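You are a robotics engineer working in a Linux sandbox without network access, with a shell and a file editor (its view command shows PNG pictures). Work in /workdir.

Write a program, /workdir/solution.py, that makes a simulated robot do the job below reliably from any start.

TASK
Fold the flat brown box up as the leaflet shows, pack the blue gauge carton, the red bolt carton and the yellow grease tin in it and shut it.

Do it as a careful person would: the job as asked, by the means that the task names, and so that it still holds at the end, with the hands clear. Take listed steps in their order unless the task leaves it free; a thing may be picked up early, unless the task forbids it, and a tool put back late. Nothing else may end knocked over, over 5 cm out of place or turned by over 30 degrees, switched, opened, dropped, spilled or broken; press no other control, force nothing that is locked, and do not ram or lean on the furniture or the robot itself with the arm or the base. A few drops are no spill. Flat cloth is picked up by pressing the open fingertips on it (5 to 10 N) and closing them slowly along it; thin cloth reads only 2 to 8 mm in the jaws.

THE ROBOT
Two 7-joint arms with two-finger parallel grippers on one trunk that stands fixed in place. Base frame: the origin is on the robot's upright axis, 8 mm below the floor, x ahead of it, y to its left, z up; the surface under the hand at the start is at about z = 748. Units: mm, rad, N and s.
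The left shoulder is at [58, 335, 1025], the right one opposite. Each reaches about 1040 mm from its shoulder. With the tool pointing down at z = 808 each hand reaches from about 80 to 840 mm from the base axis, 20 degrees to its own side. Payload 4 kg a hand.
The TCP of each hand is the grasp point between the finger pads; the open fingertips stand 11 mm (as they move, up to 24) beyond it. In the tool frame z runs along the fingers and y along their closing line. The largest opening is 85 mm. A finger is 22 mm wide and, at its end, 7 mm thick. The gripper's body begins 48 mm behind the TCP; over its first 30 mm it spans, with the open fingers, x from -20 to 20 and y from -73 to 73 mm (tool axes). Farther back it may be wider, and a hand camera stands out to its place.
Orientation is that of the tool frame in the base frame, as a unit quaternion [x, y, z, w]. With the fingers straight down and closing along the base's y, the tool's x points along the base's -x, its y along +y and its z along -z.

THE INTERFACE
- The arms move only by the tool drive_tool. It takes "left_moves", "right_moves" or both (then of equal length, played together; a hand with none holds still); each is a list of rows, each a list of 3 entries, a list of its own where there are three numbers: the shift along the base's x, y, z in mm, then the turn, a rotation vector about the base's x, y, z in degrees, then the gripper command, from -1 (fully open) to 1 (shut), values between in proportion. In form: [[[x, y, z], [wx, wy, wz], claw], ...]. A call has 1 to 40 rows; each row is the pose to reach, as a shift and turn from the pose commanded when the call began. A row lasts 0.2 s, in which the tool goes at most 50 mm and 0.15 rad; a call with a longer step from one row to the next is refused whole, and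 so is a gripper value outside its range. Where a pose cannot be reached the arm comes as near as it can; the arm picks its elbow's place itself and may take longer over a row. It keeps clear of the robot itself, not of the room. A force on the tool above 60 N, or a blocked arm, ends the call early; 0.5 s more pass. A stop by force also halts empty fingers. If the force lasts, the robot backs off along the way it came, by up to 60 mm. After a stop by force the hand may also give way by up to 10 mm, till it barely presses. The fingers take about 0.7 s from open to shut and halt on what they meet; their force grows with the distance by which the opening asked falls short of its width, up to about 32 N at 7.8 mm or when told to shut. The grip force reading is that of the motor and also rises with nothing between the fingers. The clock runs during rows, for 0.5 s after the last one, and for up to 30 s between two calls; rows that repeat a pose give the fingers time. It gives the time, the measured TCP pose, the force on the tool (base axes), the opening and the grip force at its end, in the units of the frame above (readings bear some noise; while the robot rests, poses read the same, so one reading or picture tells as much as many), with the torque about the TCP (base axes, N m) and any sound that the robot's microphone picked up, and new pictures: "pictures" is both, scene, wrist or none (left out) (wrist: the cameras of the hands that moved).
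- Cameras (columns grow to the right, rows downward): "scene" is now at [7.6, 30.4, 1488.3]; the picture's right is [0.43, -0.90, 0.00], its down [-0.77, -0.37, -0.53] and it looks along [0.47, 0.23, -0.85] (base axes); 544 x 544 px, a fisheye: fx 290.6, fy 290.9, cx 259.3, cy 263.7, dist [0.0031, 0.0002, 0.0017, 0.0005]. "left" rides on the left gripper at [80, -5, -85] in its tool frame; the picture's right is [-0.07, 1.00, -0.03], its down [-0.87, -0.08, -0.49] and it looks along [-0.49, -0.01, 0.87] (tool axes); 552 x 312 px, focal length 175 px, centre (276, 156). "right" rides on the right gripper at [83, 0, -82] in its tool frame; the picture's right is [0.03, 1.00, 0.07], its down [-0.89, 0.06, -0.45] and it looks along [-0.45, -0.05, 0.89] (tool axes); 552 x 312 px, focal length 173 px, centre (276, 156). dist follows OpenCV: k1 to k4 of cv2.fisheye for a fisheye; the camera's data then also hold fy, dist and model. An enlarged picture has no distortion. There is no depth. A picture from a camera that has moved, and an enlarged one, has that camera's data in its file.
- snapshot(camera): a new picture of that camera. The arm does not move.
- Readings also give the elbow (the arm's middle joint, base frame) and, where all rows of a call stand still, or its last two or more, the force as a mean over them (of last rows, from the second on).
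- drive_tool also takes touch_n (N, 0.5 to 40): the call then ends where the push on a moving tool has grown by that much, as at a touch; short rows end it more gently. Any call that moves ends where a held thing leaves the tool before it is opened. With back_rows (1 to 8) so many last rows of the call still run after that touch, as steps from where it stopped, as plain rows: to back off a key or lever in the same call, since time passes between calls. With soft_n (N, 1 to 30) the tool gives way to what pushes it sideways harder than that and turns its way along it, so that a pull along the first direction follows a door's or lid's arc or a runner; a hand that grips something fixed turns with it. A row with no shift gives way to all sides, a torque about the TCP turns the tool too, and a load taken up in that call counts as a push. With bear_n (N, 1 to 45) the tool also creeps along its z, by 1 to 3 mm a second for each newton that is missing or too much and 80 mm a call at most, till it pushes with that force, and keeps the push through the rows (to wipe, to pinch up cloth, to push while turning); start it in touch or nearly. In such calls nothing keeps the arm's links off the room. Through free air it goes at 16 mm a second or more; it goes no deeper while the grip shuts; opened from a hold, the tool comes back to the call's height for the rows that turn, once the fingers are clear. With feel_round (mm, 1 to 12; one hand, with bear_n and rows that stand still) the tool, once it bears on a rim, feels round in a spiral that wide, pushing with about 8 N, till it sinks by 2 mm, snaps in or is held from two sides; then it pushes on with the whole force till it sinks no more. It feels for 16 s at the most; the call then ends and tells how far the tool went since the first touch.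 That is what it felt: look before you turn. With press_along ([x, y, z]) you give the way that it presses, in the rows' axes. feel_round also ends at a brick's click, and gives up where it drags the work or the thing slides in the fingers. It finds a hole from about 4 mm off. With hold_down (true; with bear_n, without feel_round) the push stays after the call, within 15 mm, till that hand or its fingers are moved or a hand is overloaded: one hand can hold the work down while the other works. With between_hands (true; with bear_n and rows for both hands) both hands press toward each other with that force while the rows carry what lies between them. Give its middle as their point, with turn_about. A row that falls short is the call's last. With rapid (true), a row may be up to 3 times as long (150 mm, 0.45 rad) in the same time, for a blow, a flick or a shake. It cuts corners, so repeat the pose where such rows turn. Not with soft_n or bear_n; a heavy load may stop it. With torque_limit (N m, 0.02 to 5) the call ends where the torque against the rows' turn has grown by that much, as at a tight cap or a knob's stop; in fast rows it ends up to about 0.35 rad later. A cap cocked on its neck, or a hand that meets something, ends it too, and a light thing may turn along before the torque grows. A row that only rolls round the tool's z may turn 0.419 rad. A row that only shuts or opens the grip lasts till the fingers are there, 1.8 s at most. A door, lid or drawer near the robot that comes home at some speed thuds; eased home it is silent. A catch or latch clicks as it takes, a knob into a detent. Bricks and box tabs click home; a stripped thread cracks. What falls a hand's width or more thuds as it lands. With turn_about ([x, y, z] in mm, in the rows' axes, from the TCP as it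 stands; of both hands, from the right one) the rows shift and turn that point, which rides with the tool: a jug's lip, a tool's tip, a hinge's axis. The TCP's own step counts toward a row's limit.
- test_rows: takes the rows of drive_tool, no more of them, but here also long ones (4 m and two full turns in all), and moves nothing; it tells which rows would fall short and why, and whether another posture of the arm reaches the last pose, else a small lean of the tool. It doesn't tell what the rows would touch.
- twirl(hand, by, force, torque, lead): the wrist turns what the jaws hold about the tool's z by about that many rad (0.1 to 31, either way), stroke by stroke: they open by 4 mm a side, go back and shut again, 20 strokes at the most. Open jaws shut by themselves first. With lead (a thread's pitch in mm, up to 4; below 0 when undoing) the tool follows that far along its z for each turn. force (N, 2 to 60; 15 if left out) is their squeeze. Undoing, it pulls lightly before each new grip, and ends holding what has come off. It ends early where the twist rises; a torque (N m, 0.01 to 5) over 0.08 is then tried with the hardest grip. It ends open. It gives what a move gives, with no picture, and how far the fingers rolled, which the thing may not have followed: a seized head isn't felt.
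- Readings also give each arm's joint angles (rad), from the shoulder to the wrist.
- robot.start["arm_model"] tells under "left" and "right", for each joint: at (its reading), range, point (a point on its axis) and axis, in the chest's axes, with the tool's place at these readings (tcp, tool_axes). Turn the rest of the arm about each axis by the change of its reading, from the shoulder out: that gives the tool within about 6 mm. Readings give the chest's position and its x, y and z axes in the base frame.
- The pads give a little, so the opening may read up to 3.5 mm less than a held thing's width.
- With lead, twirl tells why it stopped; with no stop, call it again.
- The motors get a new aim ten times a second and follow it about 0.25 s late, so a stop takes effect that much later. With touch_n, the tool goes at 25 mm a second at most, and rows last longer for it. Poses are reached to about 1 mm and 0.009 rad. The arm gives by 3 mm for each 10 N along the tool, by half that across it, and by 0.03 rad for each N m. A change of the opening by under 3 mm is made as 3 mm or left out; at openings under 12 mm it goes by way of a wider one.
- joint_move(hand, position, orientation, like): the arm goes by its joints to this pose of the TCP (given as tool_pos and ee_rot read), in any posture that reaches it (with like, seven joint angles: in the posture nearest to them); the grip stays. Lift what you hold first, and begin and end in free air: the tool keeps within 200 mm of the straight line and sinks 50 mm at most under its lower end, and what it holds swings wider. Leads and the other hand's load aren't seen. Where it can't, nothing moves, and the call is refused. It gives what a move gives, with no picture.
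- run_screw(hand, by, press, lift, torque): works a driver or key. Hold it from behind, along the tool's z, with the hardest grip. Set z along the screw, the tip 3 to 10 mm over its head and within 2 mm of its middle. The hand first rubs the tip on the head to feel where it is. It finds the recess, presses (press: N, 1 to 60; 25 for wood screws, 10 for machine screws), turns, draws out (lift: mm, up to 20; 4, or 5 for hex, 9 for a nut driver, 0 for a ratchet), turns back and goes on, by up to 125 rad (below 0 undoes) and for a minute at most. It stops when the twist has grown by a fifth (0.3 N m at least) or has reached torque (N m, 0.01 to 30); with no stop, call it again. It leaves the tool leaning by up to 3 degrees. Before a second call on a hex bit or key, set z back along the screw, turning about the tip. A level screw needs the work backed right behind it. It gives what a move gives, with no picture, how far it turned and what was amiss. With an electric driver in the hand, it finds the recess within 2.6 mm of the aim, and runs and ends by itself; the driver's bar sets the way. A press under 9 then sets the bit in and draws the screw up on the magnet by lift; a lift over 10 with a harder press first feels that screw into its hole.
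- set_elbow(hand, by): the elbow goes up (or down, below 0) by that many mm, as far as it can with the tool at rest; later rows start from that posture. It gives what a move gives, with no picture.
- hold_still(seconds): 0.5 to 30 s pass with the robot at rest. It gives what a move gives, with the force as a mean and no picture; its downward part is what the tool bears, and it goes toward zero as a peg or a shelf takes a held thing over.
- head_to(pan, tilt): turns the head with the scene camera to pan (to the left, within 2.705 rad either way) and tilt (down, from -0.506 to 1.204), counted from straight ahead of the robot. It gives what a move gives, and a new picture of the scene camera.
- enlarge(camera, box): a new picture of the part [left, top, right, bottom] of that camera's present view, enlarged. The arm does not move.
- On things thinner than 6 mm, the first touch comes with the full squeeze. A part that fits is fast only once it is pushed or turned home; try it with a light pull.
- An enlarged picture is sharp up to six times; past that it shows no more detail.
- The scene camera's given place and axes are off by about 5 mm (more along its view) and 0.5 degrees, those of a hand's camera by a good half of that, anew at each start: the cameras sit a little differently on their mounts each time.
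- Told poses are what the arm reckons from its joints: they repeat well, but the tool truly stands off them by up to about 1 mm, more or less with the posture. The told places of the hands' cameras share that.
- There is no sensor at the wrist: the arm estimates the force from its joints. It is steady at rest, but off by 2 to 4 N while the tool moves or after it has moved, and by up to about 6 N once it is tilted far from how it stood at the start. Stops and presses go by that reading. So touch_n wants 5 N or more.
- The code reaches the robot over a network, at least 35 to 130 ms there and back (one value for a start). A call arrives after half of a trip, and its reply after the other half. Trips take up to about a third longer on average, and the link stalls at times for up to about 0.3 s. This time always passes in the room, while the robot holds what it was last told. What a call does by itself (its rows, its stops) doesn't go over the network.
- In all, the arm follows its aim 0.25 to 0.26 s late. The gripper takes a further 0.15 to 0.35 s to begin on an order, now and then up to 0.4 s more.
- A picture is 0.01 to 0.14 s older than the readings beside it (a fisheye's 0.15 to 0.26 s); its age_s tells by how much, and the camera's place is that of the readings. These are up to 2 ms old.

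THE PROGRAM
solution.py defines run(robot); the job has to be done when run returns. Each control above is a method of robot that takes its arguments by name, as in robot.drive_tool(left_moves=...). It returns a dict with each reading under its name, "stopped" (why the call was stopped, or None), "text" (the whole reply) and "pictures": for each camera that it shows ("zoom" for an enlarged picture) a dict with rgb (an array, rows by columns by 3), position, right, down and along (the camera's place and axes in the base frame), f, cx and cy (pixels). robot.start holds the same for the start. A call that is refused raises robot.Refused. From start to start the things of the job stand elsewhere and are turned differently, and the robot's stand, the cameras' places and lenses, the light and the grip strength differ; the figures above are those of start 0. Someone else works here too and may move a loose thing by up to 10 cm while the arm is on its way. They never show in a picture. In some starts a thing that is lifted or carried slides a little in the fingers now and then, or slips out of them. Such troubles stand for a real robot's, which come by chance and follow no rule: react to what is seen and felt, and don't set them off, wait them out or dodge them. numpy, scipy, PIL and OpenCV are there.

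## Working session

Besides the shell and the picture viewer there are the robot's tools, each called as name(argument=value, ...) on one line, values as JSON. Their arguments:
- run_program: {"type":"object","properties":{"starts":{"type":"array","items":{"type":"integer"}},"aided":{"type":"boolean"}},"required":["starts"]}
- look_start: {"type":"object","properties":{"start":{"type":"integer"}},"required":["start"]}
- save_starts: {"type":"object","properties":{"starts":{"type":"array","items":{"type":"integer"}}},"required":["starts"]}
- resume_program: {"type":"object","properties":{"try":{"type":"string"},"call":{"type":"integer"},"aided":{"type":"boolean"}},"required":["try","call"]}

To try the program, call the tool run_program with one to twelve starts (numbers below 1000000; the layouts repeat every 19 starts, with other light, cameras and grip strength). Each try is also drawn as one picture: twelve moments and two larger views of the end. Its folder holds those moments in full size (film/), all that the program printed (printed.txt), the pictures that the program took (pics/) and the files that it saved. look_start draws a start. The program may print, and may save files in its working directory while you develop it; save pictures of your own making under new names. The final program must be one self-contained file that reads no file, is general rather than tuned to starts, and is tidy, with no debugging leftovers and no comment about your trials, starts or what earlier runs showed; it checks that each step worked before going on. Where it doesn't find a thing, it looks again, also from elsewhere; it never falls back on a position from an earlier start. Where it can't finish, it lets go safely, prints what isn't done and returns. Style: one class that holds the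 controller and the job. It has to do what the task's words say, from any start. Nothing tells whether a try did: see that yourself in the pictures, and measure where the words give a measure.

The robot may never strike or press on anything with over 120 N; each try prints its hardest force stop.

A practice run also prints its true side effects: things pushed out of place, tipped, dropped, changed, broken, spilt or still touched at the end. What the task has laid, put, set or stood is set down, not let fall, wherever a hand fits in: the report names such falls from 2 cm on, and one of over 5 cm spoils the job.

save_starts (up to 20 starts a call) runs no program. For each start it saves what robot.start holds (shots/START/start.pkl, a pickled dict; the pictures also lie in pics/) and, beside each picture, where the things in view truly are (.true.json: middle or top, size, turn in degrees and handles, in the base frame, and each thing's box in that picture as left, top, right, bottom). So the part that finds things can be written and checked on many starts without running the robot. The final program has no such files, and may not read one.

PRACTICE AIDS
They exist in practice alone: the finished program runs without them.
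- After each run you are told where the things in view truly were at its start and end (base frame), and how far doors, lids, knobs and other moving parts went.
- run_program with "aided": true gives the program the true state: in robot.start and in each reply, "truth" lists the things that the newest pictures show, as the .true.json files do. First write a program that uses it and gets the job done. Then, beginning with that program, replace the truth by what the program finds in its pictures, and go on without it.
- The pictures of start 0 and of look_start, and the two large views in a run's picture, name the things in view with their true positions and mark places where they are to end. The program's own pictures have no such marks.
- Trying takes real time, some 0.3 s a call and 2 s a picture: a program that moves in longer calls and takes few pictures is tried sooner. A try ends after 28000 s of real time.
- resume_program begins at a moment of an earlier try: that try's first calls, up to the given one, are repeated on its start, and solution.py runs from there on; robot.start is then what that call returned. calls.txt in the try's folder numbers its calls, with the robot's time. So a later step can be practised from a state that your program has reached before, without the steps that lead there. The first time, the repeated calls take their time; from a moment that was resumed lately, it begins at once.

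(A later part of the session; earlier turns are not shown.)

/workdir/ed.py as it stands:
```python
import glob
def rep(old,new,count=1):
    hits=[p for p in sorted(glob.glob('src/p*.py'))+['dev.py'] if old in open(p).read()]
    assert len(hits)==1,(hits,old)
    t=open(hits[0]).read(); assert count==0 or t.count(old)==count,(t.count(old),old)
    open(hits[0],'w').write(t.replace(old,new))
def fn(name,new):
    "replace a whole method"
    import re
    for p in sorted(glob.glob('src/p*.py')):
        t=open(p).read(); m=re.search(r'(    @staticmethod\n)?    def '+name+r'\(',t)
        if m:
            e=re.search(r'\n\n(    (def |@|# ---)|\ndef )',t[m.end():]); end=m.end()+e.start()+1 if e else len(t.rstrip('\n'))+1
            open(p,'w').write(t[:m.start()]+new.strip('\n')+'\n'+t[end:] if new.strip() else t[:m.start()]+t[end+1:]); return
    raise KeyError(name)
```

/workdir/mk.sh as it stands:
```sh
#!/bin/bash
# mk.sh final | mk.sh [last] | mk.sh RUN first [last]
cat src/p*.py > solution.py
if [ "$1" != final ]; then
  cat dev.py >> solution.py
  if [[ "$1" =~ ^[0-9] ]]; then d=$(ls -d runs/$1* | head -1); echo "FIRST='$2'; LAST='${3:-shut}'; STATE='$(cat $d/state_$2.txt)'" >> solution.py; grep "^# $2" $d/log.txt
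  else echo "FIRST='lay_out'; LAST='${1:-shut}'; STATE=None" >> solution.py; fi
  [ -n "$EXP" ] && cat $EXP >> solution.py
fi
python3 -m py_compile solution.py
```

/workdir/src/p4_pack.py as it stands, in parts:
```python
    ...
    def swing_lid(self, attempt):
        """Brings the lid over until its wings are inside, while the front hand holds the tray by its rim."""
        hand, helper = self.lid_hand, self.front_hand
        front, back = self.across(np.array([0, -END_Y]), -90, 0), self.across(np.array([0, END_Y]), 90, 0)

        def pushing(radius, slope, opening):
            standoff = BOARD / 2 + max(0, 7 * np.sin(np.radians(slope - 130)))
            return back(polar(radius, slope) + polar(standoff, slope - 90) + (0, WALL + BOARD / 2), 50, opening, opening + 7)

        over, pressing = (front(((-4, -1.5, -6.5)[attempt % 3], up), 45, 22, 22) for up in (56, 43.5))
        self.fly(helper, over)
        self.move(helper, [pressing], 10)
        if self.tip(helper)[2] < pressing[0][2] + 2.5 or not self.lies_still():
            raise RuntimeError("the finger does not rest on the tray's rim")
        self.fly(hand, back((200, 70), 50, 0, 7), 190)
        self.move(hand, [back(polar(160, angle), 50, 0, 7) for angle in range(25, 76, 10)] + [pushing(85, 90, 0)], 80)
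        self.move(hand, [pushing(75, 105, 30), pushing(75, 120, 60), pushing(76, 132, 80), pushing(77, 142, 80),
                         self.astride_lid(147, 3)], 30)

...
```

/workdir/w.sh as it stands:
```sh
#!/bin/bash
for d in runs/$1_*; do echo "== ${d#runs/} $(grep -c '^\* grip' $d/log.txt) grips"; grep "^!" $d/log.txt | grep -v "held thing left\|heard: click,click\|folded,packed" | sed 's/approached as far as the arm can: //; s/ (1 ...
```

resume_program(try="070_start65", call=164, aided=true)

```text
start 65: the program ran to its end; ended at 1051 s after 272 calls; force stops 0; side effects: none; picture: runs/071_start65/film.png
truly, at the start (base frame, mm): flat brown box middle [612.0, 6.0, 747.0], turned 21.0 degrees; blue gauge carton middle [840.0, -62.0, 756.0], turned -73.0 degrees; flat brown box inside top [611.0, 7.0, 749.0], turned 21.0 degrees; red bolt carton middle [765.0, 169.0, 755.0], turned 171.0 degrees; yellow grease tin middle [817.0, -165.0, 756.0], turned -171.0 degrees; flat brown box lid middle [545.0, 178.0, 747.0], turned to -0.0 degrees (shut 90.0, open 0.0); flat brown box left lid wing middle [456.0, 147.0, 747.0], turned to 0.0 degrees (shut 90.0, open 0.0); flat brown box lid flap middle [515.0, 258.0, 747.0], turned to 0.0 degrees (shut 90.0, open 0.0); flat brown box back wall middle [578.0, 94.0, 747.0], turned to -0.0 degrees (shut 90.0, open 0.0); flat brown box right lid wing middle [633.0, 215.0, 747.0], turned to 0.0 degrees (shut 90.0, open 0.0); flat brown box left back ear middle [480.0, 56.0, 747.0], turned to 0.0 degrees (shut 90.0, open 0.0); flat brown box right back ear middle [676.0, 132.0, 747.0], turned to 0.0 degrees (shut 90.0, open 0.0); flat brown box left front ear middle [549.0, -123.0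, 747.0], turned to -0.0 degrees (shut 90.0, open 0.0); flat brown box left side middle [514.0, -32.0, 747.0], turned to 0.0 degrees (shut 90.0, open 0.0); flat brown box right side middle [710.0, 43.0, 747.0], turned to -0.0 degrees (shut 90.0, open 0.0); steel knurled nut middle [548.0, -476.0, 884.0], turned -84.0 degrees
truly, at the end (base frame, mm): flat brown box middle [611.0, -4.0, 747.0], turned 9.0 degrees; red bolt carton middle [640.0, 27.0, 758.0], turned -171.0 degrees; yellow grease tin middle [642.0, -19.0, 759.0], turned 91.0 degrees; lantern handle middle [553.0, -519.0, 893.0], turned -84.0 degrees; lantern hood middle [553.0, -519.0, 847.0], turned -84.0 degrees; orange lantern middle [530.0, -521.0, 819.0], turned -84.0 degrees; red tray middle [685.0, -327.0, 760.0], turned -148.0 degrees; corroded battery middle [580.0, -663.0, 799.0], turned -132.0 degrees; flat brown box left back ear middle [546.0, 55.0, 771.0], turned to 89.4 degrees (shut 90.0, open 0.0); flat brown box wall top middle [622.0, -72.0, 795.0], turned to 80.8 degrees (shut 90.0, open 0.0); flat brown box back wall middle [600.0, 68.0, 771.0], turned to 87.3 degrees (shut 90.0, open 0.0); flat brown box front wall middle [623.0, -75.0, 771.0], turned to 89.5 degrees (shut 90.0, open 0.0); flat brown box inner wall middle [622.0, -68.0, 772.0], turned to 98.3 degrees (shut 90.0, open 0.0); flat brown box lid flap middle [621.0, -63.0, 775.0], turned to 86.8 degrees (shut 90.0, open 0.0); flat brown box left side middle [531.0, -17.0, 771.0], turned to 89.2 degrees (shut 90.0, open 0.0); flat brown box left lid wing middle [535.0, -12.0, 776.0], turned to 92.4 degrees (shut 90.0, open 0.0)
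truly, parts that move: flat brown box lid turns from 90 (shut) to 0 (open) degrees: -0 at the start, -0.4 to 92.8 on the way, 92.8 at the end; flat brown box left lid wing turns from 90 (shut) to 0 (open) degrees: 0 at the start, 0 to 155.1 on the way, 92.4 at the end; flat brown box lid flap turns from 90 (shut) to 0 (open) degrees: 0 at the start, -2.2 to 99.8 on the way, 86.8 at the end; flat brown box back wall turns from 90 (shut) to 0 (open) degrees: -0 at the start, -0.6 to 90.5 on the way, 87.3 at the end; flat brown box right lid wing turns from 90 (shut) to 0 (open) degrees: 0 at the start, 0 to 159 on the way, 94.6 at the end; flat brown box left back ear turns from 90 (shut) to 0 (open) degrees: 0 at the start, -7.9 to 142.1 on the way, 89.4 at the end; flat brown box right back ear turns from 90 (shut) to 0 (open) degrees: 0 at the start, -6.5 to 140 on the way, 89.4 at the end; flat brown box left front ear turns from 90 (shut) to 0 (open) degrees: -0 at the start, -8 to 150.5 on the way, 89.6 at the end
```

```bash
cd /workdir && ./w.sh 071; grep -A40 "^# raise_back" runs/071_start65/log.txt | cut -c1-120; grep -A10 "^# shut" runs/071_start65/log.txt | cut -c1-120
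```

```text
== 071_start65 4 grips
# raise_back call 164 t 459.8
  fit [596.5,-9.6,746.2,9.2] 0.49
  fit [596.5,-9.6,746.2,9.2] 0.49
* 165 track [-0.5,1.4,0.7] 0.2
  166 fly r [-0.3,140.9,60.6] F [-1,3,-1] [0,1,-2] w 0.0  Ls=89 Rs=89 LBe=82 RBe=81 T=81 I=98 box=[597,-11,747],9,0  [31
  167 hold r [-0.3,140.1,13.7] F [0,2,0] [0,1,-2] w 0.0    
  168 bear_down r [6.0,144.1,7.6] F [-7,0,35] [0,1,-2] w 0.0  box=[603,-6,747],9,0  
  fit [602.3,-4.6,746.2,9.2] 0.4
  fit [602.3,-4.6,746.2,9.2] 0.4
* 169 track [-0.7,1.4,0.7] 0.2
  170 fly l [-1.1,227.6,27.6] F [1,2,0] [-6,0,34] w 85.1    [17,44,11,92,-16,43,-6]
  171 fly l [0.2,225.2,27.5] F [1,3,-1] [-6,0,34] w 85.1    [17,45,11,92,-17,43,-6]
  172 pry l [0.3,259.4,10.1] F [1,1,0] [-6,0,34] w 85.1    
  173 pry l [0.3,254.4,5.2] F [1,1,0] [-6,0,34] w 85.1    
  174 pry l [0.4,253.8,2.7] F [1,1,1] [-6,0,34] w 85.1   STOP 
  175 pry l [0.7,246.7,2.4] F [1,3,1] [-6,0,34] w 85.1   STOP 
  176 pry l [0.2,237.3,22.1] F [1,11,1] [-6,-3,35] w 85.8  Fl=31 box=[607,-9,747],10,0  
  177 pry l [-1.3,255.3,10.9] F [1,1,-1] [-5,-2,34] w 85.1  Fl=11 box=[607,-8,747],10,0  
  178 pry l [-0.6,253.9,5.2] F [1,1,-1] [-5,-2,34] w 85.1    
  179 pry l [-0.4,254.6,2.8] F [2,1,-2] [-5,-1,34] w 85.1   STOP 
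  180 pry l [0.0,243.2,2.3] F [3,2,0] [-5,-2,34] w 85.1   STOP 
  181 pry l [-0.8,222.3,31.6] F [3,4,-3] [-5,-2,34] w 85.1  Fl=65  
  182 pry l [-0.7,249.1,17.6] F [0,0,-2] [-5,-2,34] w 85.1  Fl=32  
  183 push_over l [-1.2,271.0,13.1] F [1,1,-2] [-5,-1,34] w 25.0    
  184 push_over l [-0.7,247.5,21.4] F [2,4,-5] [-5,-2,34] w 25.3  Fl=58  
  185 pinch l [-0.3,256.8,16.2] F [2,3,0] [-5,-1,34] w 3.2  Fl=60  
  186 release_hold r [-7.1,136.3,8.5] F [0,2,0] [2,2,-1] w 0.0  Fl=59 box=[602,-9,748],9,0  
  187 fly r [0.3,9.9,60.3] F [0,2,1] [3,2,-2] w 0.0  LFe=90 RFe=90 F=90 box=[603,-9,748],9,0  [22,52,9,71,-40,59,-75]
  188 hold r [0.0,9.8,12.9] F [-1,2,1] [3,2,-2] w 0.0    
  189 bear_down r [5.2,11.9,6.8] F [-8,-2,35] [5,5,0] w 0.0  box=[608,-6,747],10,0  
  fit [606.5,-5.1,746.2,9.7] 0.4
  fit [606.5,-5.1,746.2,9.7] 0.4
* 190 track [-1.5,0.9,0.7] -0.3
  191 raise_back l [1.2,35.9,194.8] F [8,3,-2] [-6,0,34] w 3.2  LBe=90 RBe=90 B=90 Fl=-2 box=[609,-5,747],10,0  
  193 raise_back l [-0.3,201.1,150.3] F [3,1,-1] [-6,0,34] w 3.2  LBe=86 RBe=86 B=47 Fl=11  
  194 release_hold r [-4.0,11.4,11.8] F [0,2,-1] [0,1,-2] w 0.0  Fl=12 box=[606,-7,747],9,0  
  195 raise_back r [-4.5,-58.9,151.0] F [-1,2,-1] [1,1,-2] w 0.0  Lid=1 box=[607,-7,747],9,0  
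  196 raise_back l [-0.3,260.1,16.1] F [1,1,0] [0,2,-1] w 2.9  Lid=0 Fl=59 box=[603,9,791],9,38  
# fold_lid_parts call 196 t 540.2
  197 fly r [0.6,150.1,59.9] F [0,3,-1] [2,1,0] w 0.0  LBe=84 RBe=84 B=38  [24,58,-10,61,-24,52,-6]
  198 hold r [-0.1,149.5,12.3] F [-1,3,-2] [2,1,0] w 0.0    
# shut call 414 t 999.9
  415 fly r [0.4,-74.4,47.4] F [0,3,-1] [0,2,-3] w 21.8    [8,60,13,70,-59,73,39]
  416 swing_lid r [0.9,-73.8,40.2] F [-2,2,6] [0,2,-3] w 22.1  box=[613,-5,747],9,0  
  fit [611.8,-3.3,746.2,9.5] 0.51
  fit [611.8,-3.3,746.2,9.5] 0.51
* 417 track [-1.2,1.7,0.7] -0.5
  418 fly l [0.9,276.0,65.0] F [1,1,-3] [-1,3,0] w 0.0  F=89 box=[613,-11,747],9,0  [-8,53,22,95,-68,77,60]
  419 swing_lid l [-0.1,77.6,128.5] F [1,2,-1] [-1,3,0] w 0.0  F=90 Lid=5 box=[613,-13,747],9,0  
  420 swing_lid l [0.3,45.4,63.3] F [2,2,0] [-1,2,0] w 80.0  LBe=90 RBe=90 B=90 Lid=51 box=[613,-12,747],9,0  
  421 tuck_flap r [0.1,-123.0,82.7] F [0,3,-1] [2,1,0] w 33.6  Lid=50 box=[614,-14,747],9,0  
  422 tuck_flap l [0.9,39.8,53.5] F [0,3,2] [0,3,-1] w 80.0  Lid=63 box=[614,-15,747],9,0  
```

```bash
cd /workdir && python3 - <<'EOF'
from ed import *
rep('(-4, -1.5, -6.5)[attempt % 3]','(-2.3, 0.5, -5)[attempt % 3]')
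EOF
./mk.sh; grep -A24 "^# shut" runs/071_start65/log.txt | tail -15 | cut -c1-120; grep "^\* grip\|^# " runs/071_start65/log.txt
```

```text
  422 tuck_flap l [0.9,39.8,53.5] F [0,3,2] [0,3,-1] w 80.0  Lid=63 box=[614,-15,747],9,0  
  423 tuck_flap r [0.6,-68.1,52.2] F [1,-1,2] [0,6,0] w 33.9  LBe=89 RBe=89 B=86 Lid=78 Fl=97 box=[612,-2,747],9,0  
  424 tuck_flap l [1.5,41.4,49.7] F [0,6,2] [1,-1,1] w 80.0  Lid=82 Fl=92  
  425 tuck_flap l [1.9,40.6,46.4] F [0,7,2] [1,-1,2] w 80.0  F=89 Lid=83  
  426 tuck_flap l [1.7,39.8,44.4] F [0,7,3] [1,-1,1] w 80.0    
  427 tuck_flap l [1.7,39.7,44.2] F [0,6,4] [0,0,2] w 80.0  F=90  
  428 tuck_flap r [0.2,-148.9,72.3] F [1,4,-1] [0,2,2] w 33.6  F=89 B=87 Lid=85 Fl=91 box=[611,-5,747],9,0  
  429 tuck_flap l [1.0,38.8,34.0] F [3,2,1] [1,4,-1] w 80.0  Lid=93 Lw=92 Fl=87 box=[611,-4,747],9,0  
  430 tuck_flap l [0.4,44.5,63.4] F [2,2,-1] [1,4,-1] w 79.7  F=90  
  431 fly l [-147.2,401.7,232.5] F [0,0,-2] [2,3,-1] w 79.7    [40,11,56,109,-10,64,19]
  433 fly r [-268.7,-324.7,220.6] F [0,0,2] [0,2,-2] w 33.6    [23,8,34,109,-5,63,13]
* also [98]
* 435 fold lid 94 None
  fit [610.5,-2.1,746.2,9.2] 0.67
  fit [610.5,-2.1,746.2,9.2] 0.67
# raise_back call 164 t 459.8
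# fold_lid_parts call 196 t 540.2
# pack call 254 t 697.7
* grip blue gauge carton ('right',[10.6,377.4,24.0,66.2])
* grip blue gauge carton ('right',[7.6,59.9,10.0,42.1])
* grip red bolt carton ('left',[5.4,351.8,10.0,35.8])
* grip yellow grease tin ('right',[6.0,15.0,17.0,44.6])
# shut call 414 t 999.9
# end 436 1049.7 Ls=89 Rs=89 LBe=89 RBe=89 T=81 I=98 B=87 Lid=93 Lw=92 Rw=95 Fl=87 box=[611,-4,747],9,0 LFe=90 RFe=90 F=90
```

run_program(starts=[54,60,62,71,72,74,94,84], aided=true)

```text
start 54: the program ran to its end; ended at 945 s after 375 calls; force stops 0; side effects: none; picture: runs/072_start54/film.png
truly, at the start (base frame, mm): flat brown box middle [551.0, 86.0, 751.0], turned -7.0 degrees; blue gauge carton middle [756.0, -86.0, 759.0], turned 86.0 degrees; flat brown box inside top [551.0, 88.0, 752.0], turned -7.0 degrees; red bolt carton middle [720.0, 2.0, 759.0], turned -129.0 degrees; yellow grease tin middle [618.0, -154.0, 758.0], turned 0.0 degrees; red tray middle [534.0, -345.0, 765.0], turned -90.0 degrees; steel knurled nut middle [525.0, -524.0, 887.0], turned -78.0 degrees; flat brown box inner wall middle [534.0, -61.0, 751.0], turned to 0.0 degrees (shut 90.0, open 0.0); flat brown box left back ear middle [458.0, 193.0, 751.0], turned to 0.0 degrees (shut 90.0, open 0.0); flat brown box left side middle [447.0, 99.0, 751.0], turned to -0.0 degrees (shut 90.0, open 0.0); flat brown box wall top middle [537.0, -35.0, 751.0], turned to 0.0 degrees (shut 90.0, open 0.0); lantern handle middle [534.0, -566.0, 896.0], turned -78.0 degrees; lantern hood middle [534.0, -566.0, 851.0], turned -78.0 degrees; flat brown box back wall middle [563.0, 181.0, 751.0], turned to 0.0 degrees (shut 90.0, open 0.0); flat brown box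 front wall middle [540.0, -8.0, 751.0], turned to -0.0 degrees (shut 90.0, open 0.0); flat brown box left lid wing middle [479.0, 284.0, 751.0], turned to 0.0 degrees (shut 90.0, open 0.0)
truly, at the end (base frame, mm): flat brown box middle [508.0, 16.0, 751.0], turned -6.0 degrees; blue gauge carton middle [477.0, 37.0, 762.0], turned -97.0 degrees; flat brown box inside top [508.0, 17.0, 752.0], turned -6.0 degrees; red bolt carton middle [545.0, 39.0, 762.0], turned 174.0 degrees; steel knurled nut middle [525.0, -524.0, 887.0], turned -78.0 degrees; lantern handle middle [534.0, -566.0, 896.0], turned -78.0 degrees; red tray middle [534.0, -345.0, 765.0], turned -90.0 degrees; lantern hood middle [534.0, -566.0, 851.0], turned -78.0 degrees; yellow towel middle [492.0, 521.0, 774.0], its own corners [[515.0, 530.0, 752.0], [563.0, 583.0, 766.0], [546.0, 582.0, 808.0], [452.0, 371.0, 758.0]], 23% lying open; orange lantern middle [511.0, -571.0, 823.0], turned -78.0 degrees; flat brown box left back ear middle [460.0, 90.0, 775.0], turned to 89.4 degrees (shut 90.0, open 0.0); flat brown box back wall middle [516.0, 88.0, 774.0], turned to 88.0 degrees (shut 90.0, open 0.0); flat brown box wall top middle [500.0, -52.0, 798.0], turned to 80.0 degrees (shut 90.0, open 0.0); flat brown box left front ear middle [448.0, -46.0, 775.0], turned to 89.6 degrees (shut 90.0, open 0.0); flat brown box front wall middle [500.0, -56.0, 774.0], turned to 89.5 degrees (shut 90.0, open 0.0); flat brown box inner wall middle [501.0, -49.0, 776.0], turned to 99.0 degrees (shut 90.0, open 0.0)
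truly, parts that move: flat brown box inner wall turns from 90 (shut) to 0 (open) degrees: 0 at the start, 0 to 109.8 on the way, 99 at the end; flat brown box left back ear turns from 90 (shut) to 0 (open) degrees: 0 at the start, -7.8 to 143.9 on the way, 89.4 at the end; flat brown box left side turns from 90 (shut) to 0 (open) degrees: -0 at the start, -0 to 138.3 on the way, 89.1 at the end; flat brown box wall top turns from 90 (shut) to 0 (open) degrees: 0 at the start, 0 to 97.8 on the way, 80 at the end; flat brown box back wall turns from 90 (shut) to 0 (open) degrees: 0 at the start, -0.7 to 90.5 on the way, 88 at the end; flat brown box front wall turns from 90 (shut) to 0 (open) degrees: -0 at the start, -0 to 90.1 on the way, 89.5 at the end; flat brown box left lid wing turns from 90 (shut) to 0 (open) degrees: 0 at the start, 0 to 156.2 on the way, 91.7 at the end; flat brown box lid flap turns from 90 (shut) to 0 (open) degrees: 0 at the start, -2.9 to 104.5 on the way, 88 at the end

start 60: the program ran to its end; ended at 942 s after 380 calls; force stops 0; side effects: none; picture: runs/072_start60/film.png
truly, at the start (base frame, mm): flat brown box middle [504.0, 65.0, 735.0], turned 28.0 degrees; blue gauge carton middle [746.0, 10.0, 744.0], turned -27.0 degrees; flat brown box inside top [503.0, 66.0, 737.0], turned 28.0 degrees; red bolt carton middle [697.0, 110.0, 743.0], turned 8.0 degrees; yellow grease tin middle [788.0, 279.0, 744.0], turned -175.0 degrees; flat brown box right lid wing middle [500.0, 276.0, 735.0], turned to 0.0 degrees (shut 90.0, open 0.0); flat brown box lid middle [418.0, 229.0, 735.0], turned to 0.0 degrees (shut 90.0, open 0.0); flat brown box right back ear middle [553.0, 198.0, 735.0], turned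 to 0.0 degrees (shut 90.0, open 0.0); flat brown box lid flap middle [378.0, 304.0, 735.0], turned to 0.0 degrees (shut 90.0, open 0.0); flat brown box back wall middle [460.0, 149.0, 735.0], turned to 0.0 degrees (shut 90.0, open 0.0); flat brown box left front ear middle [457.0, -70.0, 735.0], turned to -0.0 degrees (shut 90.0, open 0.0); flat brown box inner wall middle [573.0, -67.0, 735.0], turned to 0.0 degrees (shut 90.0, open 0.0); flat brown box wall top middle [561.0, -43.0, 735.0], turned to 0.0 degrees (shut 90.0, open 0.0); flat brown box left lid wing middle [332.0, 187.0, 735.0], turned to 0.0 degrees (shut 90.0, open 0.0); flat brown box front wall middle [548.0, -19.0, 735.0], turned to -0.0 degrees (shut 90.0, open 0.0); flat brown box right side middle [597.0, 114.0, 735.0], turned to -0.0 degrees (shut 90.0, open 0.0)
truly, at the end (base frame, mm): flat brown box middle [481.0, -13.0, 735.0], turned -2.0 degrees; flat brown box inside top [481.0, -11.0, 737.0], turned -2.0 degrees; yellow grease tin middle [513.0, -40.0, 747.0], turned 94.0 degrees; yellow towel middle [387.0, 508.0, 758.0], its own corners [[408.0, 522.0, 736.0], [446.0, 582.0, 751.0], [430.0, 578.0, 792.0], [375.0, 354.0, 742.0]], 23% lying open; flat brown box wall top middle [479.0, -81.0, 783.0], turned to 83.3 degrees (shut 90.0, open 0.0); flat brown box front wall middle [479.0, -85.0, 759.0], turned to 89.4 degrees (shut 90.0, open 0.0); flat brown box inner wall middle [479.0, -77.0, 760.0], turned to 95.8 degrees (shut 90.0, open 0.0); red tray middle [685.0, -330.0, 748.0], turned -128.0 degrees; flat brown box lid flap middle [479.0, -73.0, 761.0], turned to 86.3 degrees (shut 90.0, open 0.0); flat brown box back wall middle [484.0, 60.0, 759.0], turned to 87.4 degrees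 (shut 90.0, open 0.0); lantern handle middle [731.0, -548.0, 881.0], turned -106.0 degrees; lantern hood middle [731.0, -548.0, 835.0], turned -106.0 degrees; orange lantern middle [709.0, -542.0, 807.0], turned -106.0 degrees; flat brown box left side middle [399.0, -10.0, 759.0], turned to 89.3 degrees (shut 90.0, open 0.0); flat brown box lid middle [481.0, -6.0, 781.0], turned to 93.4 degrees (shut 90.0, open 0.0); flat brown box left lid wing middle [406.0, -6.0, 763.0], turned to 94.5 degrees (shut 90.0, open 0.0)
truly, parts that move: flat brown box right lid wing turns from 90 (shut) to 0 (open) degrees: 0 at the start, 0 to 159.4 on the way, 94.6 at the end; flat brown box lid turns from 90 (shut) to 0 (open) degrees: 0 at the start, 0 to 93.4 on the way, 93.4 at the end; flat brown box right back ear turns from 90 (shut) to 0 (open) degrees: 0 at the start, -9.1 to 141 on the way, 89.5 at the end; flat brown box lid flap turns from 90 (shut) to 0 (open) degrees: 0 at the start, -4.2 to 103 on the way, 86.3 at the end; flat brown box back wall turns from 90 (shut) to 0 (open) degrees: 0 at the start, -0.7 to 90.5 on the way, 87.4 at the end; flat brown box left front ear turns from 90 (shut) to 0 (open) degrees: -0 at the start, -10 to 147.2 on the way, 89.6 at the end; flat brown box inner wall turns from 90 (shut) to 0 (open) degrees: 0 at the start, 0 to 107.8 on the way, 95.8 at the end; flat brown box wall top turns from 90 (shut) to 0 (open) degrees: 0 at the start, 0 to 97.8 on the way, 83.3 at the end

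start 62: the program ran to its end; ended at 970 s after 389 calls; force stops 0; side effects: none; picture: runs/072_start62/film.png
truly, at the start (base frame, mm): flat brown box middle [443.0, 21.0, 737.0], turned -5.0 degrees; blue gauge carton middle [602.0, 150.0, 745.0], turned 166.0 degrees; flat brown box inside top [443.0, 22.0, 738.0], turned -5.0 degrees; red bolt carton middle [627.0, 244.0, 746.0], turned -40.0 degrees; yellow grease tin middle [667.0, -22.0, 746.0], turned 161.0 degrees; flat brown box lid flap middle [466.0, 290.0, 737.0], turned to 0.0 degrees (shut 90.0, open 0.0); flat brown box right front ear middle [540.0, -85.0, 737.0], turned to -0.0 degrees (shut 90.0, open 0.0); flat brown box right lid wing middle [553.0, 200.0, 737.0], turned to 0.0 degrees (shut 90.0, open 0.0); flat brown box lid middle [459.0, 205.0, 737.0], turned to -0.0 degrees (shut 90.0, open 0.0); flat brown box inner wall middle [431.0, -128.0, 737.0], turned to 0.0 degrees (shut 90.0, open 0.0); flat brown box wall top middle [433.0, -101.0, 737.0], turned to -0.0 degrees (shut 90.0, open 0.0); flat brown box front wall middle [435.0, -74.0, 737.0], turned to -0.0 degrees (shut 90.0, open 0.0); flat brown box right side middle [548.0, 12.0, 737.0], turned to -0.0 degrees (shut 90.0, open 0.0); flat brown box left lid wing middle [364.0, 216.0, 737.0], turned to 0.0 degrees (shut 90.0, open 0.0); flat brown box right back ear middle [556.0, 106.0, 737.0], turned to 0.0 degrees (shut 90.0, open 0.0); flat brown box back wall middle [451.0, 116.0, 737.0], turned to -0.0 degrees (shut 90.0, open 0.0)
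truly, at the end (base frame, mm): flat brown box middle [461.0, -10.0, 737.0], turned 8.0 degrees; blue gauge carton middle [426.0, 0.0, 748.0], turned 98.0 degrees; flat brown box inside top [460.0, -9.0, 738.0], turned 8.0 degrees; yellow grease tin middle [495.0, -30.0, 749.0], turned 108.0 degrees; lantern handle middle [655.0, -464.0, 882.0], turned -68.0 degrees; yellow towel middle [347.0, 560.0, 760.0], its own corners [[368.0, 573.0, 738.0], [407.0, 633.0, 752.0], [390.0, 629.0, 794.0], [333.0, 406.0, 744.0]], 23% lying open; lantern hood middle [655.0, -464.0, 837.0], turned -68.0 degrees; orange lantern middle [633.0, -473.0, 809.0], turned -68.0 degrees; flat brown box wall top middle [470.0, -78.0, 784.0], turned to 83.4 degrees (shut 90.0, open 0.0); red tray middle [659.0, -299.0, 750.0], turned -84.0 degrees; flat brown box front wall middle [471.0, -82.0, 761.0], turned to 89.4 degrees (shut 90.0, open 0.0); flat brown box inner wall middle [470.0, -74.0, 762.0], turned to 95.7 degrees (shut 90.0, open 0.0); flat brown box lid flap middle [469.0, -70.0, 764.0], turned to 86.6 degrees (shut 90.0, open 0.0); flat brown box back wall middle [450.0, 62.0, 761.0], turned to 87.3 degrees (shut 90.0, open 0.0); flat brown box left back ear middle [396.0, 50.0, 761.0], turned to 89.5 degrees (shut 90.0, open 0.0); flat brown box right back ear middle [506.0, 65.0, 761.0], turned to 89.5 degrees (shut 90.0, open 0.0)
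truly, parts that move: flat brown box lid flap turns from 90 (shut) to 0 (open) degrees: 0 at the start, -3.6 to 99 on the way, 86.6 at the end; flat brown box right front ear turns from 90 (shut) to 0 (open) degrees: -0 at the start, -9 to 139.6 on the way, 89.6 at the end; flat brown box right lid wing turns from 90 (shut) to 0 (open) degrees: 0 at the start, 0 to 159.8 on the way, 94.9 at the end; flat brown box lid turns from 90 (shut) to 0 (open) degrees: -0 at the start, -0 to 93 on the way, 93 at the end; flat brown box inner wall turns from 90 (shut) to 0 (open) degrees: 0 at the start, 0 to 109.4 on the way, 95.7 at the end; flat brown box wall top turns from 90 (shut) to 0 (open) degrees: -0 at the start, -0 to 97.7 on the way, 83.4 at the end; flat brown box front wall turns from 90 (shut) to 0 (open) degrees: -0 at the start, -0 to 90 on the way, 89.4 at the end; flat brown box right side turns from 90 (shut) to 0 (open) degrees: -0 at the start, -0 to 138.8 on the way, 89.2 at the end

start 71: the program ran to its end; ended at 968 s after 381 calls; force stops 0; side effects: none; picture: runs/072_start71/film.png
truly, at the start (base frame, mm): flat brown box middle [543.0, 37.0, 739.0], turned 10.0 degrees; blue gauge carton middle [806.0, 73.0, 747.0], turned -6.0 degrees; flat brown box inside top [542.0, 39.0, 741.0], turned 10.0 degrees; red bolt carton middle [583.0, -221.0, 746.0], turned 129.0 degrees; yellow grease tin middle [819.0, 156.0, 748.0], turned 174.0 degrees; flat brown box left back ear middle [423.0, 112.0, 739.0], turned to 0.0 degrees (shut 90.0, open 0.0); flat brown box left lid wing middle [416.0, 206.0, 739.0], turned to 0.0 degrees (shut 90.0, open 0.0); flat brown box back wall middle [526.0, 131.0, 739.0], turned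 to 0.0 degrees (shut 90.0, open 0.0); flat brown box lid middle [510.0, 220.0, 739.0], turned to 0.0 degrees (shut 90.0, open 0.0); red tray middle [501.0, -351.0, 753.0], turned -146.0 degrees; flat brown box left side middle [439.0, 19.0, 739.0], turned to 0.0 degrees (shut 90.0, open 0.0); flat brown box inner wall middle [569.0, -109.0, 739.0], turned to 0.0 degrees (shut 90.0, open 0.0); flat brown box left front ear middle [457.0, -77.0, 739.0], turned to -0.0 degrees (shut 90.0, open 0.0); flat brown box lid flap middle [495.0, 304.0, 739.0], turned to 0.0 degrees (shut 90.0, open 0.0); flat brown box wall top middle [564.0, -83.0, 739.0], turned to 0.0 degrees (shut 90.0, open 0.0); flat brown box front wall middle [560.0, -56.0, 739.0], turned to -0.0 degrees (shut 90.0, open 0.0)
truly, at the end (base frame, mm): flat brown box middle [504.0, -20.0, 739.0], turned -8.0 degrees; flat brown box inside top [504.0, -18.0, 741.0], turned -8.0 degrees; yellow grease tin middle [531.0, -49.0, 751.0], turned 91.0 degrees; steel knurled nut middle [502.0, -565.0, 875.0], turned -52.0 degrees; red tray middle [501.0, -351.0, 753.0], turned -146.0 degrees; lantern handle middle [529.0, -599.0, 885.0], turned -52.0 degrees; lantern hood middle [529.0, -599.0, 839.0], turned -52.0 degrees; yellow towel middle [613.0, 499.0, 762.0], its own corners [[638.0, 503.0, 740.0], [696.0, 545.0, 755.0], [679.0, 548.0, 796.0], [545.0, 360.0, 746.0]], 23% lying open; orange lantern middle [511.0, -613.0, 811.0], turned -52.0 degrees; flat brown box wall top middle [494.0, -88.0, 787.0], turned to 81.3 degrees (shut 90.0, open 0.0); flat brown box front wall middle [494.0, -91.0, 763.0], turned to 89.4 degrees (shut 90.0, open 0.0); flat brown box inner wall middle [495.0, -84.0, 764.0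], turned to 97.7 degrees (shut 90.0, open 0.0); flat brown box lid flap middle [495.0, -80.0, 764.0], turned to 85.9 degrees (shut 90.0, open 0.0); flat brown box back wall middle [514.0, 52.0, 763.0], turned to 87.4 degrees (shut 90.0, open 0.0); corroded battery middle [450.0, -730.0, 791.0], turned -109.0 degrees; flat brown box lid middle [505.0, -13.0, 785.0], turned to 93.7 degrees (shut 90.0, open 0.0)
truly, parts that move: flat brown box left back ear turns from 90 (shut) to 0 (open) degrees: 0 at the start, -7.4 to 143 on the way, 89.5 at the end; flat brown box left lid wing turns from 90 (shut) to 0 (open) degrees: 0 at the start, 0 to 156.8 on the way, 93.2 at the end; flat brown box back wall turns from 90 (shut) to 0 (open) degrees: 0 at the start, -0.1 to 90.5 on the way, 87.4 at the end; flat brown box lid turns from 90 (shut) to 0 (open) degrees: 0 at the start, -0.1 to 93.7 on the way, 93.7 at the end; flat brown box left side turns from 90 (shut) to 0 (open) degrees: 0 at the start, 0 to 138.1 on the way, 89.4 at the end; flat brown box inner wall turns from 90 (shut) to 0 (open) degrees: 0 at the start, 0 to 108.4 on the way, 97.7 at the end; flat brown box left front ear turns from 90 (shut) to 0 (open) degrees: -0 at the start, -7.5 to 146.4 on the way, 89.6 at the end; flat brown box lid flap turns from 90 (shut) to 0 (open) degrees: 0 at the start, -4.3 to 98.6 on the way, 85.9 at the end

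start 72: the program ran to its end; ended at 558 s after 210 calls; force stops 0; side effects: none; picture: runs/072_start72/film.png
truly, at the start (base frame, mm): flat brown box middle [424.0, 11.0, 745.0], turned -22.0 degrees; blue gauge carton middle [640.0, 225.0, 754.0], turned -51.0 degrees; flat brown box inside top [424.0, 13.0, 746.0], turned -22.0 degrees; red bolt carton middle [628.0, -128.0, 753.0], turned -57.0 degrees; yellow grease tin middle [690.0, 77.0, 754.0], turned -76.0 degrees; steel knurled nut middle [512.0, -434.0, 881.0], turned -9.0 degrees; red tray middle [556.0, -280.0, 757.0], turned -71.0 degrees; lantern handle middle [555.0, -440.0, 890.0], turned -9.0 degrees; flat brown box right front ear middle [485.0, -119.0, 745.0], turned to -0.0 degrees (shut 90.0, open 0.0); lantern hood middle [555.0, -440.0, 845.0], turned -9.0 degrees; steel knurled nut middle [597.0, -447.0, 881.0], turned -9.0 degrees; flat brown box inner wall middle [368.0, -127.0, 745.0], turned to 0.0 degrees (shut 90.0, open 0.0); flat brown box wall top middle [378.0, -102.0, 745.0], turned to -0.0 degrees (shut 90.0, open 0.0); flat brown box front wall middle [388.0, -78.0, 745.0], turned to -0.0 degrees (shut 90.0, open 0.0); flat brown box right side middle [521.0, -28.0, 745.0], turned to -0.0 degrees (shut 90.0, open 0.0); flat brown box lid flap middle [524.0, 262.0, 745.0], turned to 0.0 degrees (shut 90.0, open 0.0)
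truly, at the end (base frame, mm): flat brown box middle [421.0, -10.0, 745.0], turned 5.0 degrees; blue gauge carton middle [664.0, 218.0, 754.0], turned -51.0 degrees; flat brown box inside top [421.0, -9.0, 746.0], turned 5.0 degrees; red bolt carton middle [628.0, -128.0, 753.0], turned -57.0 degrees; yellow grease tin middle [690.0, 77.0, 754.0], turned -76.0 degrees; steel knurled nut middle [512.0, -434.0, 881.0], turned -9.0 degrees; lantern handle middle [555.0, -440.0, 890.0], turned -9.0 degrees; lantern hood middle [555.0, -440.0, 845.0], turned -9.0 degrees; flat brown box lid flap middle [399.0, 259.0, 745.0], turned to 0.0 degrees (shut 90.0, open 0.0); orange lantern middle [551.0, -463.0, 817.0], turned -9.0 degrees; yellow towel middle [326.0, 554.0, 768.0], its own corners [[348.0, 567.0, 746.0], [386.0, 628.0, 760.0], [369.0, 624.0, 802.0], [314.0, 399.0, 752.0]], 23% lying open; red tray middle [556.0, -280.0, 757.0], turned -71.0 degrees; flat brown box lid middle [406.0, 174.0, 745.0], turned to 0.0 degrees (shut 90.0, open 0.0); flat brown box right lid wing middle [500.0, 185.0, 745.0], turned to 0.2 degrees (shut 90.0, open 0.0); flat brown box inner wall middle [433.0, -159.0, 745.0], turned to -0.0 degrees (shut 90.0, open 0.0); flat brown box left lid wing middle [311.0, 169.0, 745.0], turned to 0.0 degrees (shut 90.0, open 0.0)
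truly, parts that move: flat brown box right front ear turns from 90 (shut) to 0 (open) degrees: -0 at the start, -0 to 0.1 on the way, 0.1 at the end; flat brown box inner wall turns from 90 (shut) to 0 (open) degrees: 0 at the start, 0 to 0 on the way, -0 at the end; flat brown box wall top turns from 90 (shut) to 0 (open) degrees: -0 at the start, -0 to -0 on the way, -0 at the end; flat brown box front wall turns from 90 (shut) to 0 (open) degrees: -0 at the start, -0 to 0.1 on the way, 0.1 at the end; flat brown box right side turns from 90 (shut) to 0 (open) degrees: -0 at the start, -0 to 1.1 on the way, 0 at the end; flat brown box lid flap turns from 90 (shut) to 0 (open) degrees: 0 at the start, 0 to 0 on the way, 0 at the end; flat brown box left lid wing turns from 90 (shut) to 0 (open) degrees: 0 at the start, 0 to 0 on the way, 0 at the end; flat brown box lid turns from 90 (shut) to 0 (open) degrees: -0 at the start, -0 to -0 on the way, 0 at the end

start 74: the program ran to its end; ended at 1000 s after 390 calls; force stops 0; side effects: none; picture: runs/072_start74/film.png
truly, at the start (base frame, mm): flat brown box middle [477.0, -100.0, 748.0], turned 33.0 degrees; blue gauge carton middle [712.0, -52.0, 756.0], turned 48.0 degrees; flat brown box inside top [476.0, -99.0, 750.0], turned 33.0 degrees; red bolt carton middle [729.0, -174.0, 757.0], turned -26.0 degrees; yellow grease tin middle [646.0, 97.0, 757.0], turned -18.0 degrees; flat brown box right lid wing middle [452.0, 109.0, 748.0], turned to 0.0 degrees (shut 90.0, open 0.0); flat brown box right back ear middle [512.0, 36.0, 748.0], turned to 0.0 degrees (shut 90.0, open 0.0); flat brown box lid flap middle [327.0, 125.0, 748.0], turned to 0.0 degrees (shut 90.0,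 open 0.0); flat brown box lid middle [374.0, 54.0, 748.0], turned to -0.0 degrees (shut 90.0, open 0.0); flat brown box left front ear middle [443.0, -240.0, 748.0], turned to -0.0 degrees (shut 90.0, open 0.0); flat brown box inner wall middle [559.0, -224.0, 748.0], turned to -0.0 degrees (shut 90.0, open 0.0); flat brown box wall top middle [544.0, -202.0, 748.0], turned to -0.0 degrees (shut 90.0, open 0.0); flat brown box front wall middle [529.0, -180.0, 748.0], turned to -0.0 degrees (shut 90.0, open 0.0); flat brown box back wall middle [424.0, -21.0, 748.0], turned to -0.0 degrees (shut 90.0, open 0.0); flat brown box left side middle [389.0, -159.0, 748.0], turned to 0.0 degrees (shut 90.0, open 0.0); flat brown box right side middle [564.0, -42.0, 748.0], turned to -0.0 degrees (shut 90.0, open 0.0)
truly, at the end (base frame, mm): flat brown box middle [474.0, -33.0, 748.0], turned -7.0 degrees; blue gauge carton middle [444.0, -10.0, 759.0], turned -98.0 degrees; flat brown box inside top [474.0, -31.0, 750.0], turned -7.0 degrees; yellow grease tin middle [502.0, -62.0, 760.0], turned -100.0 degrees; yellow towel middle [495.0, 516.0, 771.0], its own corners [[518.0, 526.0, 750.0], [565.0, 580.0, 764.0], [548.0, 579.0, 806.0], [459.0, 365.0, 755.0]], 23% lying open; flat brown box wall top middle [465.0, -101.0, 796.0], turned to 80.0 degrees (shut 90.0, open 0.0); flat brown box front wall middle [465.0, -104.0, 772.0], turned to 89.5 degrees (shut 90.0, open 0.0); flat brown box inner wall middle [466.0, -97.0, 774.0], turned to 99.0 degrees (shut 90.0, open 0.0); flat brown box lid flap middle [467.0, -93.0, 778.0], turned to 87.6 degrees (shut 90.0, open 0.0); red tray middle [663.0, -392.0, 762.0], turned -94.0 degrees; lantern hood middle [659.0,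 -598.0, 848.0], turned -90.0 degrees; orange lantern middle [636.0, -597.0, 820.0], turned -90.0 degrees; flat brown box lid middle [475.0, -26.0, 796.0], turned to 91.9 degrees (shut 90.0, open 0.0); flat brown box back wall middle [483.0, 39.0, 772.0], turned to 87.3 degrees (shut 90.0, open 0.0); flat brown box left lid wing middle [398.0, -20.0, 779.0], turned to 90.2 degrees (shut 90.0, open 0.0); flat brown box left side middle [393.0, -23.0, 772.0], turned to 89.1 degrees (shut 90.0, open 0.0)
truly, parts that move: flat brown box right lid wing turns from 90 (shut) to 0 (open) degrees: 0 at the start, 0 to 157.9 on the way, 92.7 at the end; flat brown box right back ear turns from 90 (shut) to 0 (open) degrees: 0 at the start, -6.7 to 140.1 on the way, 89.4 at the end; flat brown box lid flap turns from 90 (shut) to 0 (open) degrees: 0 at the start, -4 to 113 on the way, 87.6 at the end; flat brown box lid turns from 90 (shut) to 0 (open) degrees: -0 at the start, -0.1 to 91.9 on the way, 91.9 at the end; flat brown box left front ear turns from 90 (shut) to 0 (open) degrees: -0 at the start, -9 to 150.1 on the way, 89.6 at the end; flat brown box inner wall turns from 90 (shut) to 0 (open) degrees: -0 at the start, -0 to 110 on the way, 99 at the end; flat brown box wall top turns from 90 (shut) to 0 (open) degrees: -0 at the start, -0 to 90.5 on the way, 80 at the end; flat brown box front wall turns from 90 (shut) to 0 (open) degrees: -0 at the start, -0 to 91 on the way, 89.5 at the end

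start 94: the program ran to its end; ended at 913 s after 369 calls; force stops 0; side effects: none; picture: runs/072_start94/film.png
truly, at the start (base frame, mm): flat brown box middle [449.0, 53.0, 750.0], turned 168.0 degrees; blue gauge carton middle [708.0, -129.0, 758.0], turned -98.0 degrees; flat brown box inside top [448.0, 52.0, 752.0], turned 168.0 degrees; red bolt carton middle [651.0, 134.0, 758.0], turned 115.0 degrees; yellow grease tin middle [701.0, 9.0, 759.0], turned 143.0 degrees; flat brown box lid middle [411.0, -128.0, 750.0], turned to 0.0 degrees (shut 90.0, open 0.0); flat brown box left lid wing middle [503.0, -150.0, 750.0], turned to 0.0 degrees (shut 90.0, open 0.0); flat brown box back wall middle [429.0, -40.0, 750.0], turned to -0.0 degrees (shut 90.0, open 0.0); flat brown box lid flap middle [393.0, -212.0, 750.0], turned to 0.0 degrees (shut 90.0, open 0.0); flat brown box left back ear middle [532.0, -61.0, 750.0], turned to 0.0 degrees (shut 90.0, open 0.0); flat brown box right lid wing middle [317.0, -112.0, 750.0], turned to 0.0 degrees (shut 90.0, open 0.0); flat brown box right back ear middle [326.0, -18.0, 750.0], turned to 0.0 degrees (shut 90.0, open 0.0); flat brown box front wall middle [468.0, 147.0, 750.0], turned to -0.0 degrees (shut 90.0, open 0.0); flat brown box wall top middle [473.0, 173.0, 750.0], turned to -0.0 degrees (shut 90.0, open 0.0); flat brown box inner wall middle [479.0, 199.0, 750.0], turned to 0.0 degrees (shut 90.0, open 0.0); flat brown box right front ear middle [366.0, 170.0, 750.0], turned to -0.0 degrees (shut 90.0, open 0.0)
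truly, at the end (base frame, mm): flat brown box middle [481.0, 15.0, 750.0], turned -177.0 degrees; blue gauge carton middle [449.0, 1.0, 761.0], turned -87.0 degrees; flat brown box inside top [481.0, 14.0, 752.0], turned -177.0 degrees; red bolt carton middle [515.0, -7.0, 761.0], turned -177.0 degrees; yellow grease tin middle [512.0, 42.0, 762.0], turned -95.0 degrees; steel knurled nut middle [504.0, -553.0, 886.0], turned -97.0 degrees; lantern handle middle [499.0, -595.0, 896.0], turned -97.0 degrees; lantern hood middle [499.0, -595.0, 850.0], turned -97.0 degrees; yellow towel middle [539.0, 515.0, 773.0], its own corners [[563.0, 522.0, 751.0], [615.0, 570.0, 766.0], [598.0, 571.0, 807.0], [486.0, 369.0, 757.0]], 23% lying open; steel knurled nut middle [494.0, -638.0, 886.0], turned -97.0 degrees; orange lantern middle [476.0, -593.0, 822.0], turned -97.0 degrees; red tray middle [616.0, -371.0, 763.0], turned -105.0 degrees; flat brown box wall top middle [478.0, 84.0, 798.0], turned to 80.0 degrees (shut 90.0, open 0.0); flat brown box front wall middle [478.0, 87.0, 774.0], turned to 89.5 degrees (shut 90.0, open 0.0); flat brown box inner wall middle [478.0, 80.0, 775.0], turned to 99.0 degrees (shut 90.0, open 0.0); flat brown box lid flap middle [478.0, 76.0, 778.0], turned to 88.6 degrees (shut 90.0, open 0.0)
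truly, parts that move: flat brown box lid turns from 90 (shut) to 0 (open) degrees: 0 at the start, 0 to 91.2 on the way, 91.2 at the end; flat brown box left lid wing turns from 90 (shut) to 0 (open) degrees: 0 at the start, 0 to 157.7 on the way, 93.2 at the end; flat brown box back wall turns from 90 (shut) to 0 (open) degrees: -0 at the start, -0.6 to 90.5 on the way, 88.6 at the end; flat brown box lid flap turns from 90 (shut) to 0 (open) degrees: 0 at the start, -3.8 to 98.6 on the way, 88.6 at the end; flat brown box left back ear turns from 90 (shut) to 0 (open) degrees: 0 at the start, -8.3 to 141 on the way, 89.5 at the end; flat brown box right lid wing turns from 90 (shut) to 0 (open) degrees: 0 at the start, 0 to 157.3 on the way, 92.9 at the end; flat brown box right back ear turns from 90 (shut) to 0 (open) degrees: 0 at the start, -8.6 to 143.9 on the way, 89.5 at the end; flat brown box front wall turns from 90 (shut) to 0 (open) degrees: -0 at the start, -0 to 90 on the way, 89.5 at the end

start 84: the program ran to its end; ended at 1051 s after 432 calls; force stops 0; side effects: none; picture: runs/072_start84/film.png
truly, at the start (base frame, mm): flat brown box middle [612.0, 6.0, 747.0], turned 21.0 degrees; blue gauge carton middle [840.0, -62.0, 756.0], turned -73.0 degrees; flat brown box inside top [611.0, 7.0, 749.0], turned 21.0 degrees; red bolt carton middle [765.0, 169.0, 755.0], turned 171.0 degrees; yellow grease tin middle [817.0, -165.0, 756.0], turned -171.0 degrees; flat brown box lid middle [545.0, 178.0, 747.0], turned to -0.0 degrees (shut 90.0, open 0.0); flat brown box left lid wing middle [456.0, 147.0, 747.0], turned to 0.0 degrees (shut 90.0, open 0.0); flat brown box lid flap middle [515.0, 258.0, 747.0],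 turned to 0.0 degrees (shut 90.0, open 0.0); flat brown box back wall middle [578.0, 94.0, 747.0], turned to -0.0 degrees (shut 90.0, open 0.0); flat brown box right lid wing middle [633.0, 215.0, 747.0], turned to 0.0 degrees (shut 90.0, open 0.0); flat brown box left back ear middle [480.0, 56.0, 747.0], turned to 0.0 degrees (shut 90.0, open 0.0); flat brown box right back ear middle [676.0, 132.0, 747.0], turned to 0.0 degrees (shut 90.0, open 0.0); flat brown box left front ear middle [549.0, -123.0, 747.0], turned to -0.0 degrees (shut 90.0, open 0.0); steel knurled nut middle [548.0, -476.0, 884.0], turned -84.0 degrees; flat brown box left side middle [514.0, -32.0, 747.0], turned to 0.0 degrees (shut 90.0, open 0.0); flat brown box inner wall middle [665.0, -133.0, 747.0], turned to 0.0 degrees (shut 90.0, open 0.0)
truly, at the end (base frame, mm): flat brown box middle [606.0, 18.0, 747.0], turned 1.0 degrees; blue gauge carton middle [576.0, 32.0, 759.0], turned 91.0 degrees; flat brown box inside top [606.0, 20.0, 749.0], turned 1.0 degrees; red bolt carton middle [640.0, 45.0, 758.0], turned -179.0 degrees; steel knurled nut middle [548.0, -476.0, 884.0], turned -84.0 degrees; lantern handle middle [553.0, -519.0, 893.0], turned -84.0 degrees; lantern hood middle [553.0, -519.0, 847.0], turned -84.0 degrees; orange lantern middle [530.0, -521.0, 819.0], turned -84.0 degrees; red tray middle [685.0, -327.0, 760.0], turned -148.0 degrees; corroded battery middle [580.0, -663.0, 799.0], turned -132.0 degrees; flat brown box back wall middle [605.0, 91.0, 771.0], turned to 87.3 degrees (shut 90.0, open 0.0); flat brown box left lid wing middle [530.0, 22.0, 776.0], turned to 91.9 degrees (shut 90.0, open 0.0); flat brown box wall top middle [607.0, -50.0, 795.0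], turned to 82.0 degrees (shut 90.0, open 0.0); flat brown box left side middle [524.0, 17.0, 771.0], turned to 89.2 degrees (shut 90.0, open 0.0); flat brown box front wall middle [607.0, -53.0, 771.0], turned to 89.4 degrees (shut 90.0, open 0.0); flat brown box inner wall middle [607.0, -46.0, 772.0], turned to 97.0 degrees (shut 90.0, open 0.0)
truly, parts that move: flat brown box lid turns from 90 (shut) to 0 (open) degrees: -0 at the start, -0.1 to 93 on the way, 93 at the end; flat brown box left lid wing turns from 90 (shut) to 0 (open) degrees: 0 at the start, 0 to 155.3 on the way, 91.9 at the end; flat brown box lid flap turns from 90 (shut) to 0 (open) degrees: 0 at the start, -4.2 to 98.6 on the way, 86.6 at the end; flat brown box back wall turns from 90 (shut) to 0 (open) degrees: -0 at the start, -0.7 to 90.5 on the way, 87.3 at the end; flat brown box right lid wing turns from 90 (shut) to 0 (open) degrees: 0 at the start, 0 to 152.7 on the way, 90.3 at the end; flat brown box left back ear turns from 90 (shut) to 0 (open) degrees: 0 at the start, -8.8 to 144.7 on the way, 89.5 at the end; flat brown box right back ear turns from 90 (shut) to 0 (open) degrees: 0 at the start, -7.8 to 140.9 on the way, 89.5 at the end; flat brown box left front ear turns from 90 (shut) to 0 (open) degrees: -0 at the start, -8.8 to 146.9 on the way, 89.6 at the end
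```

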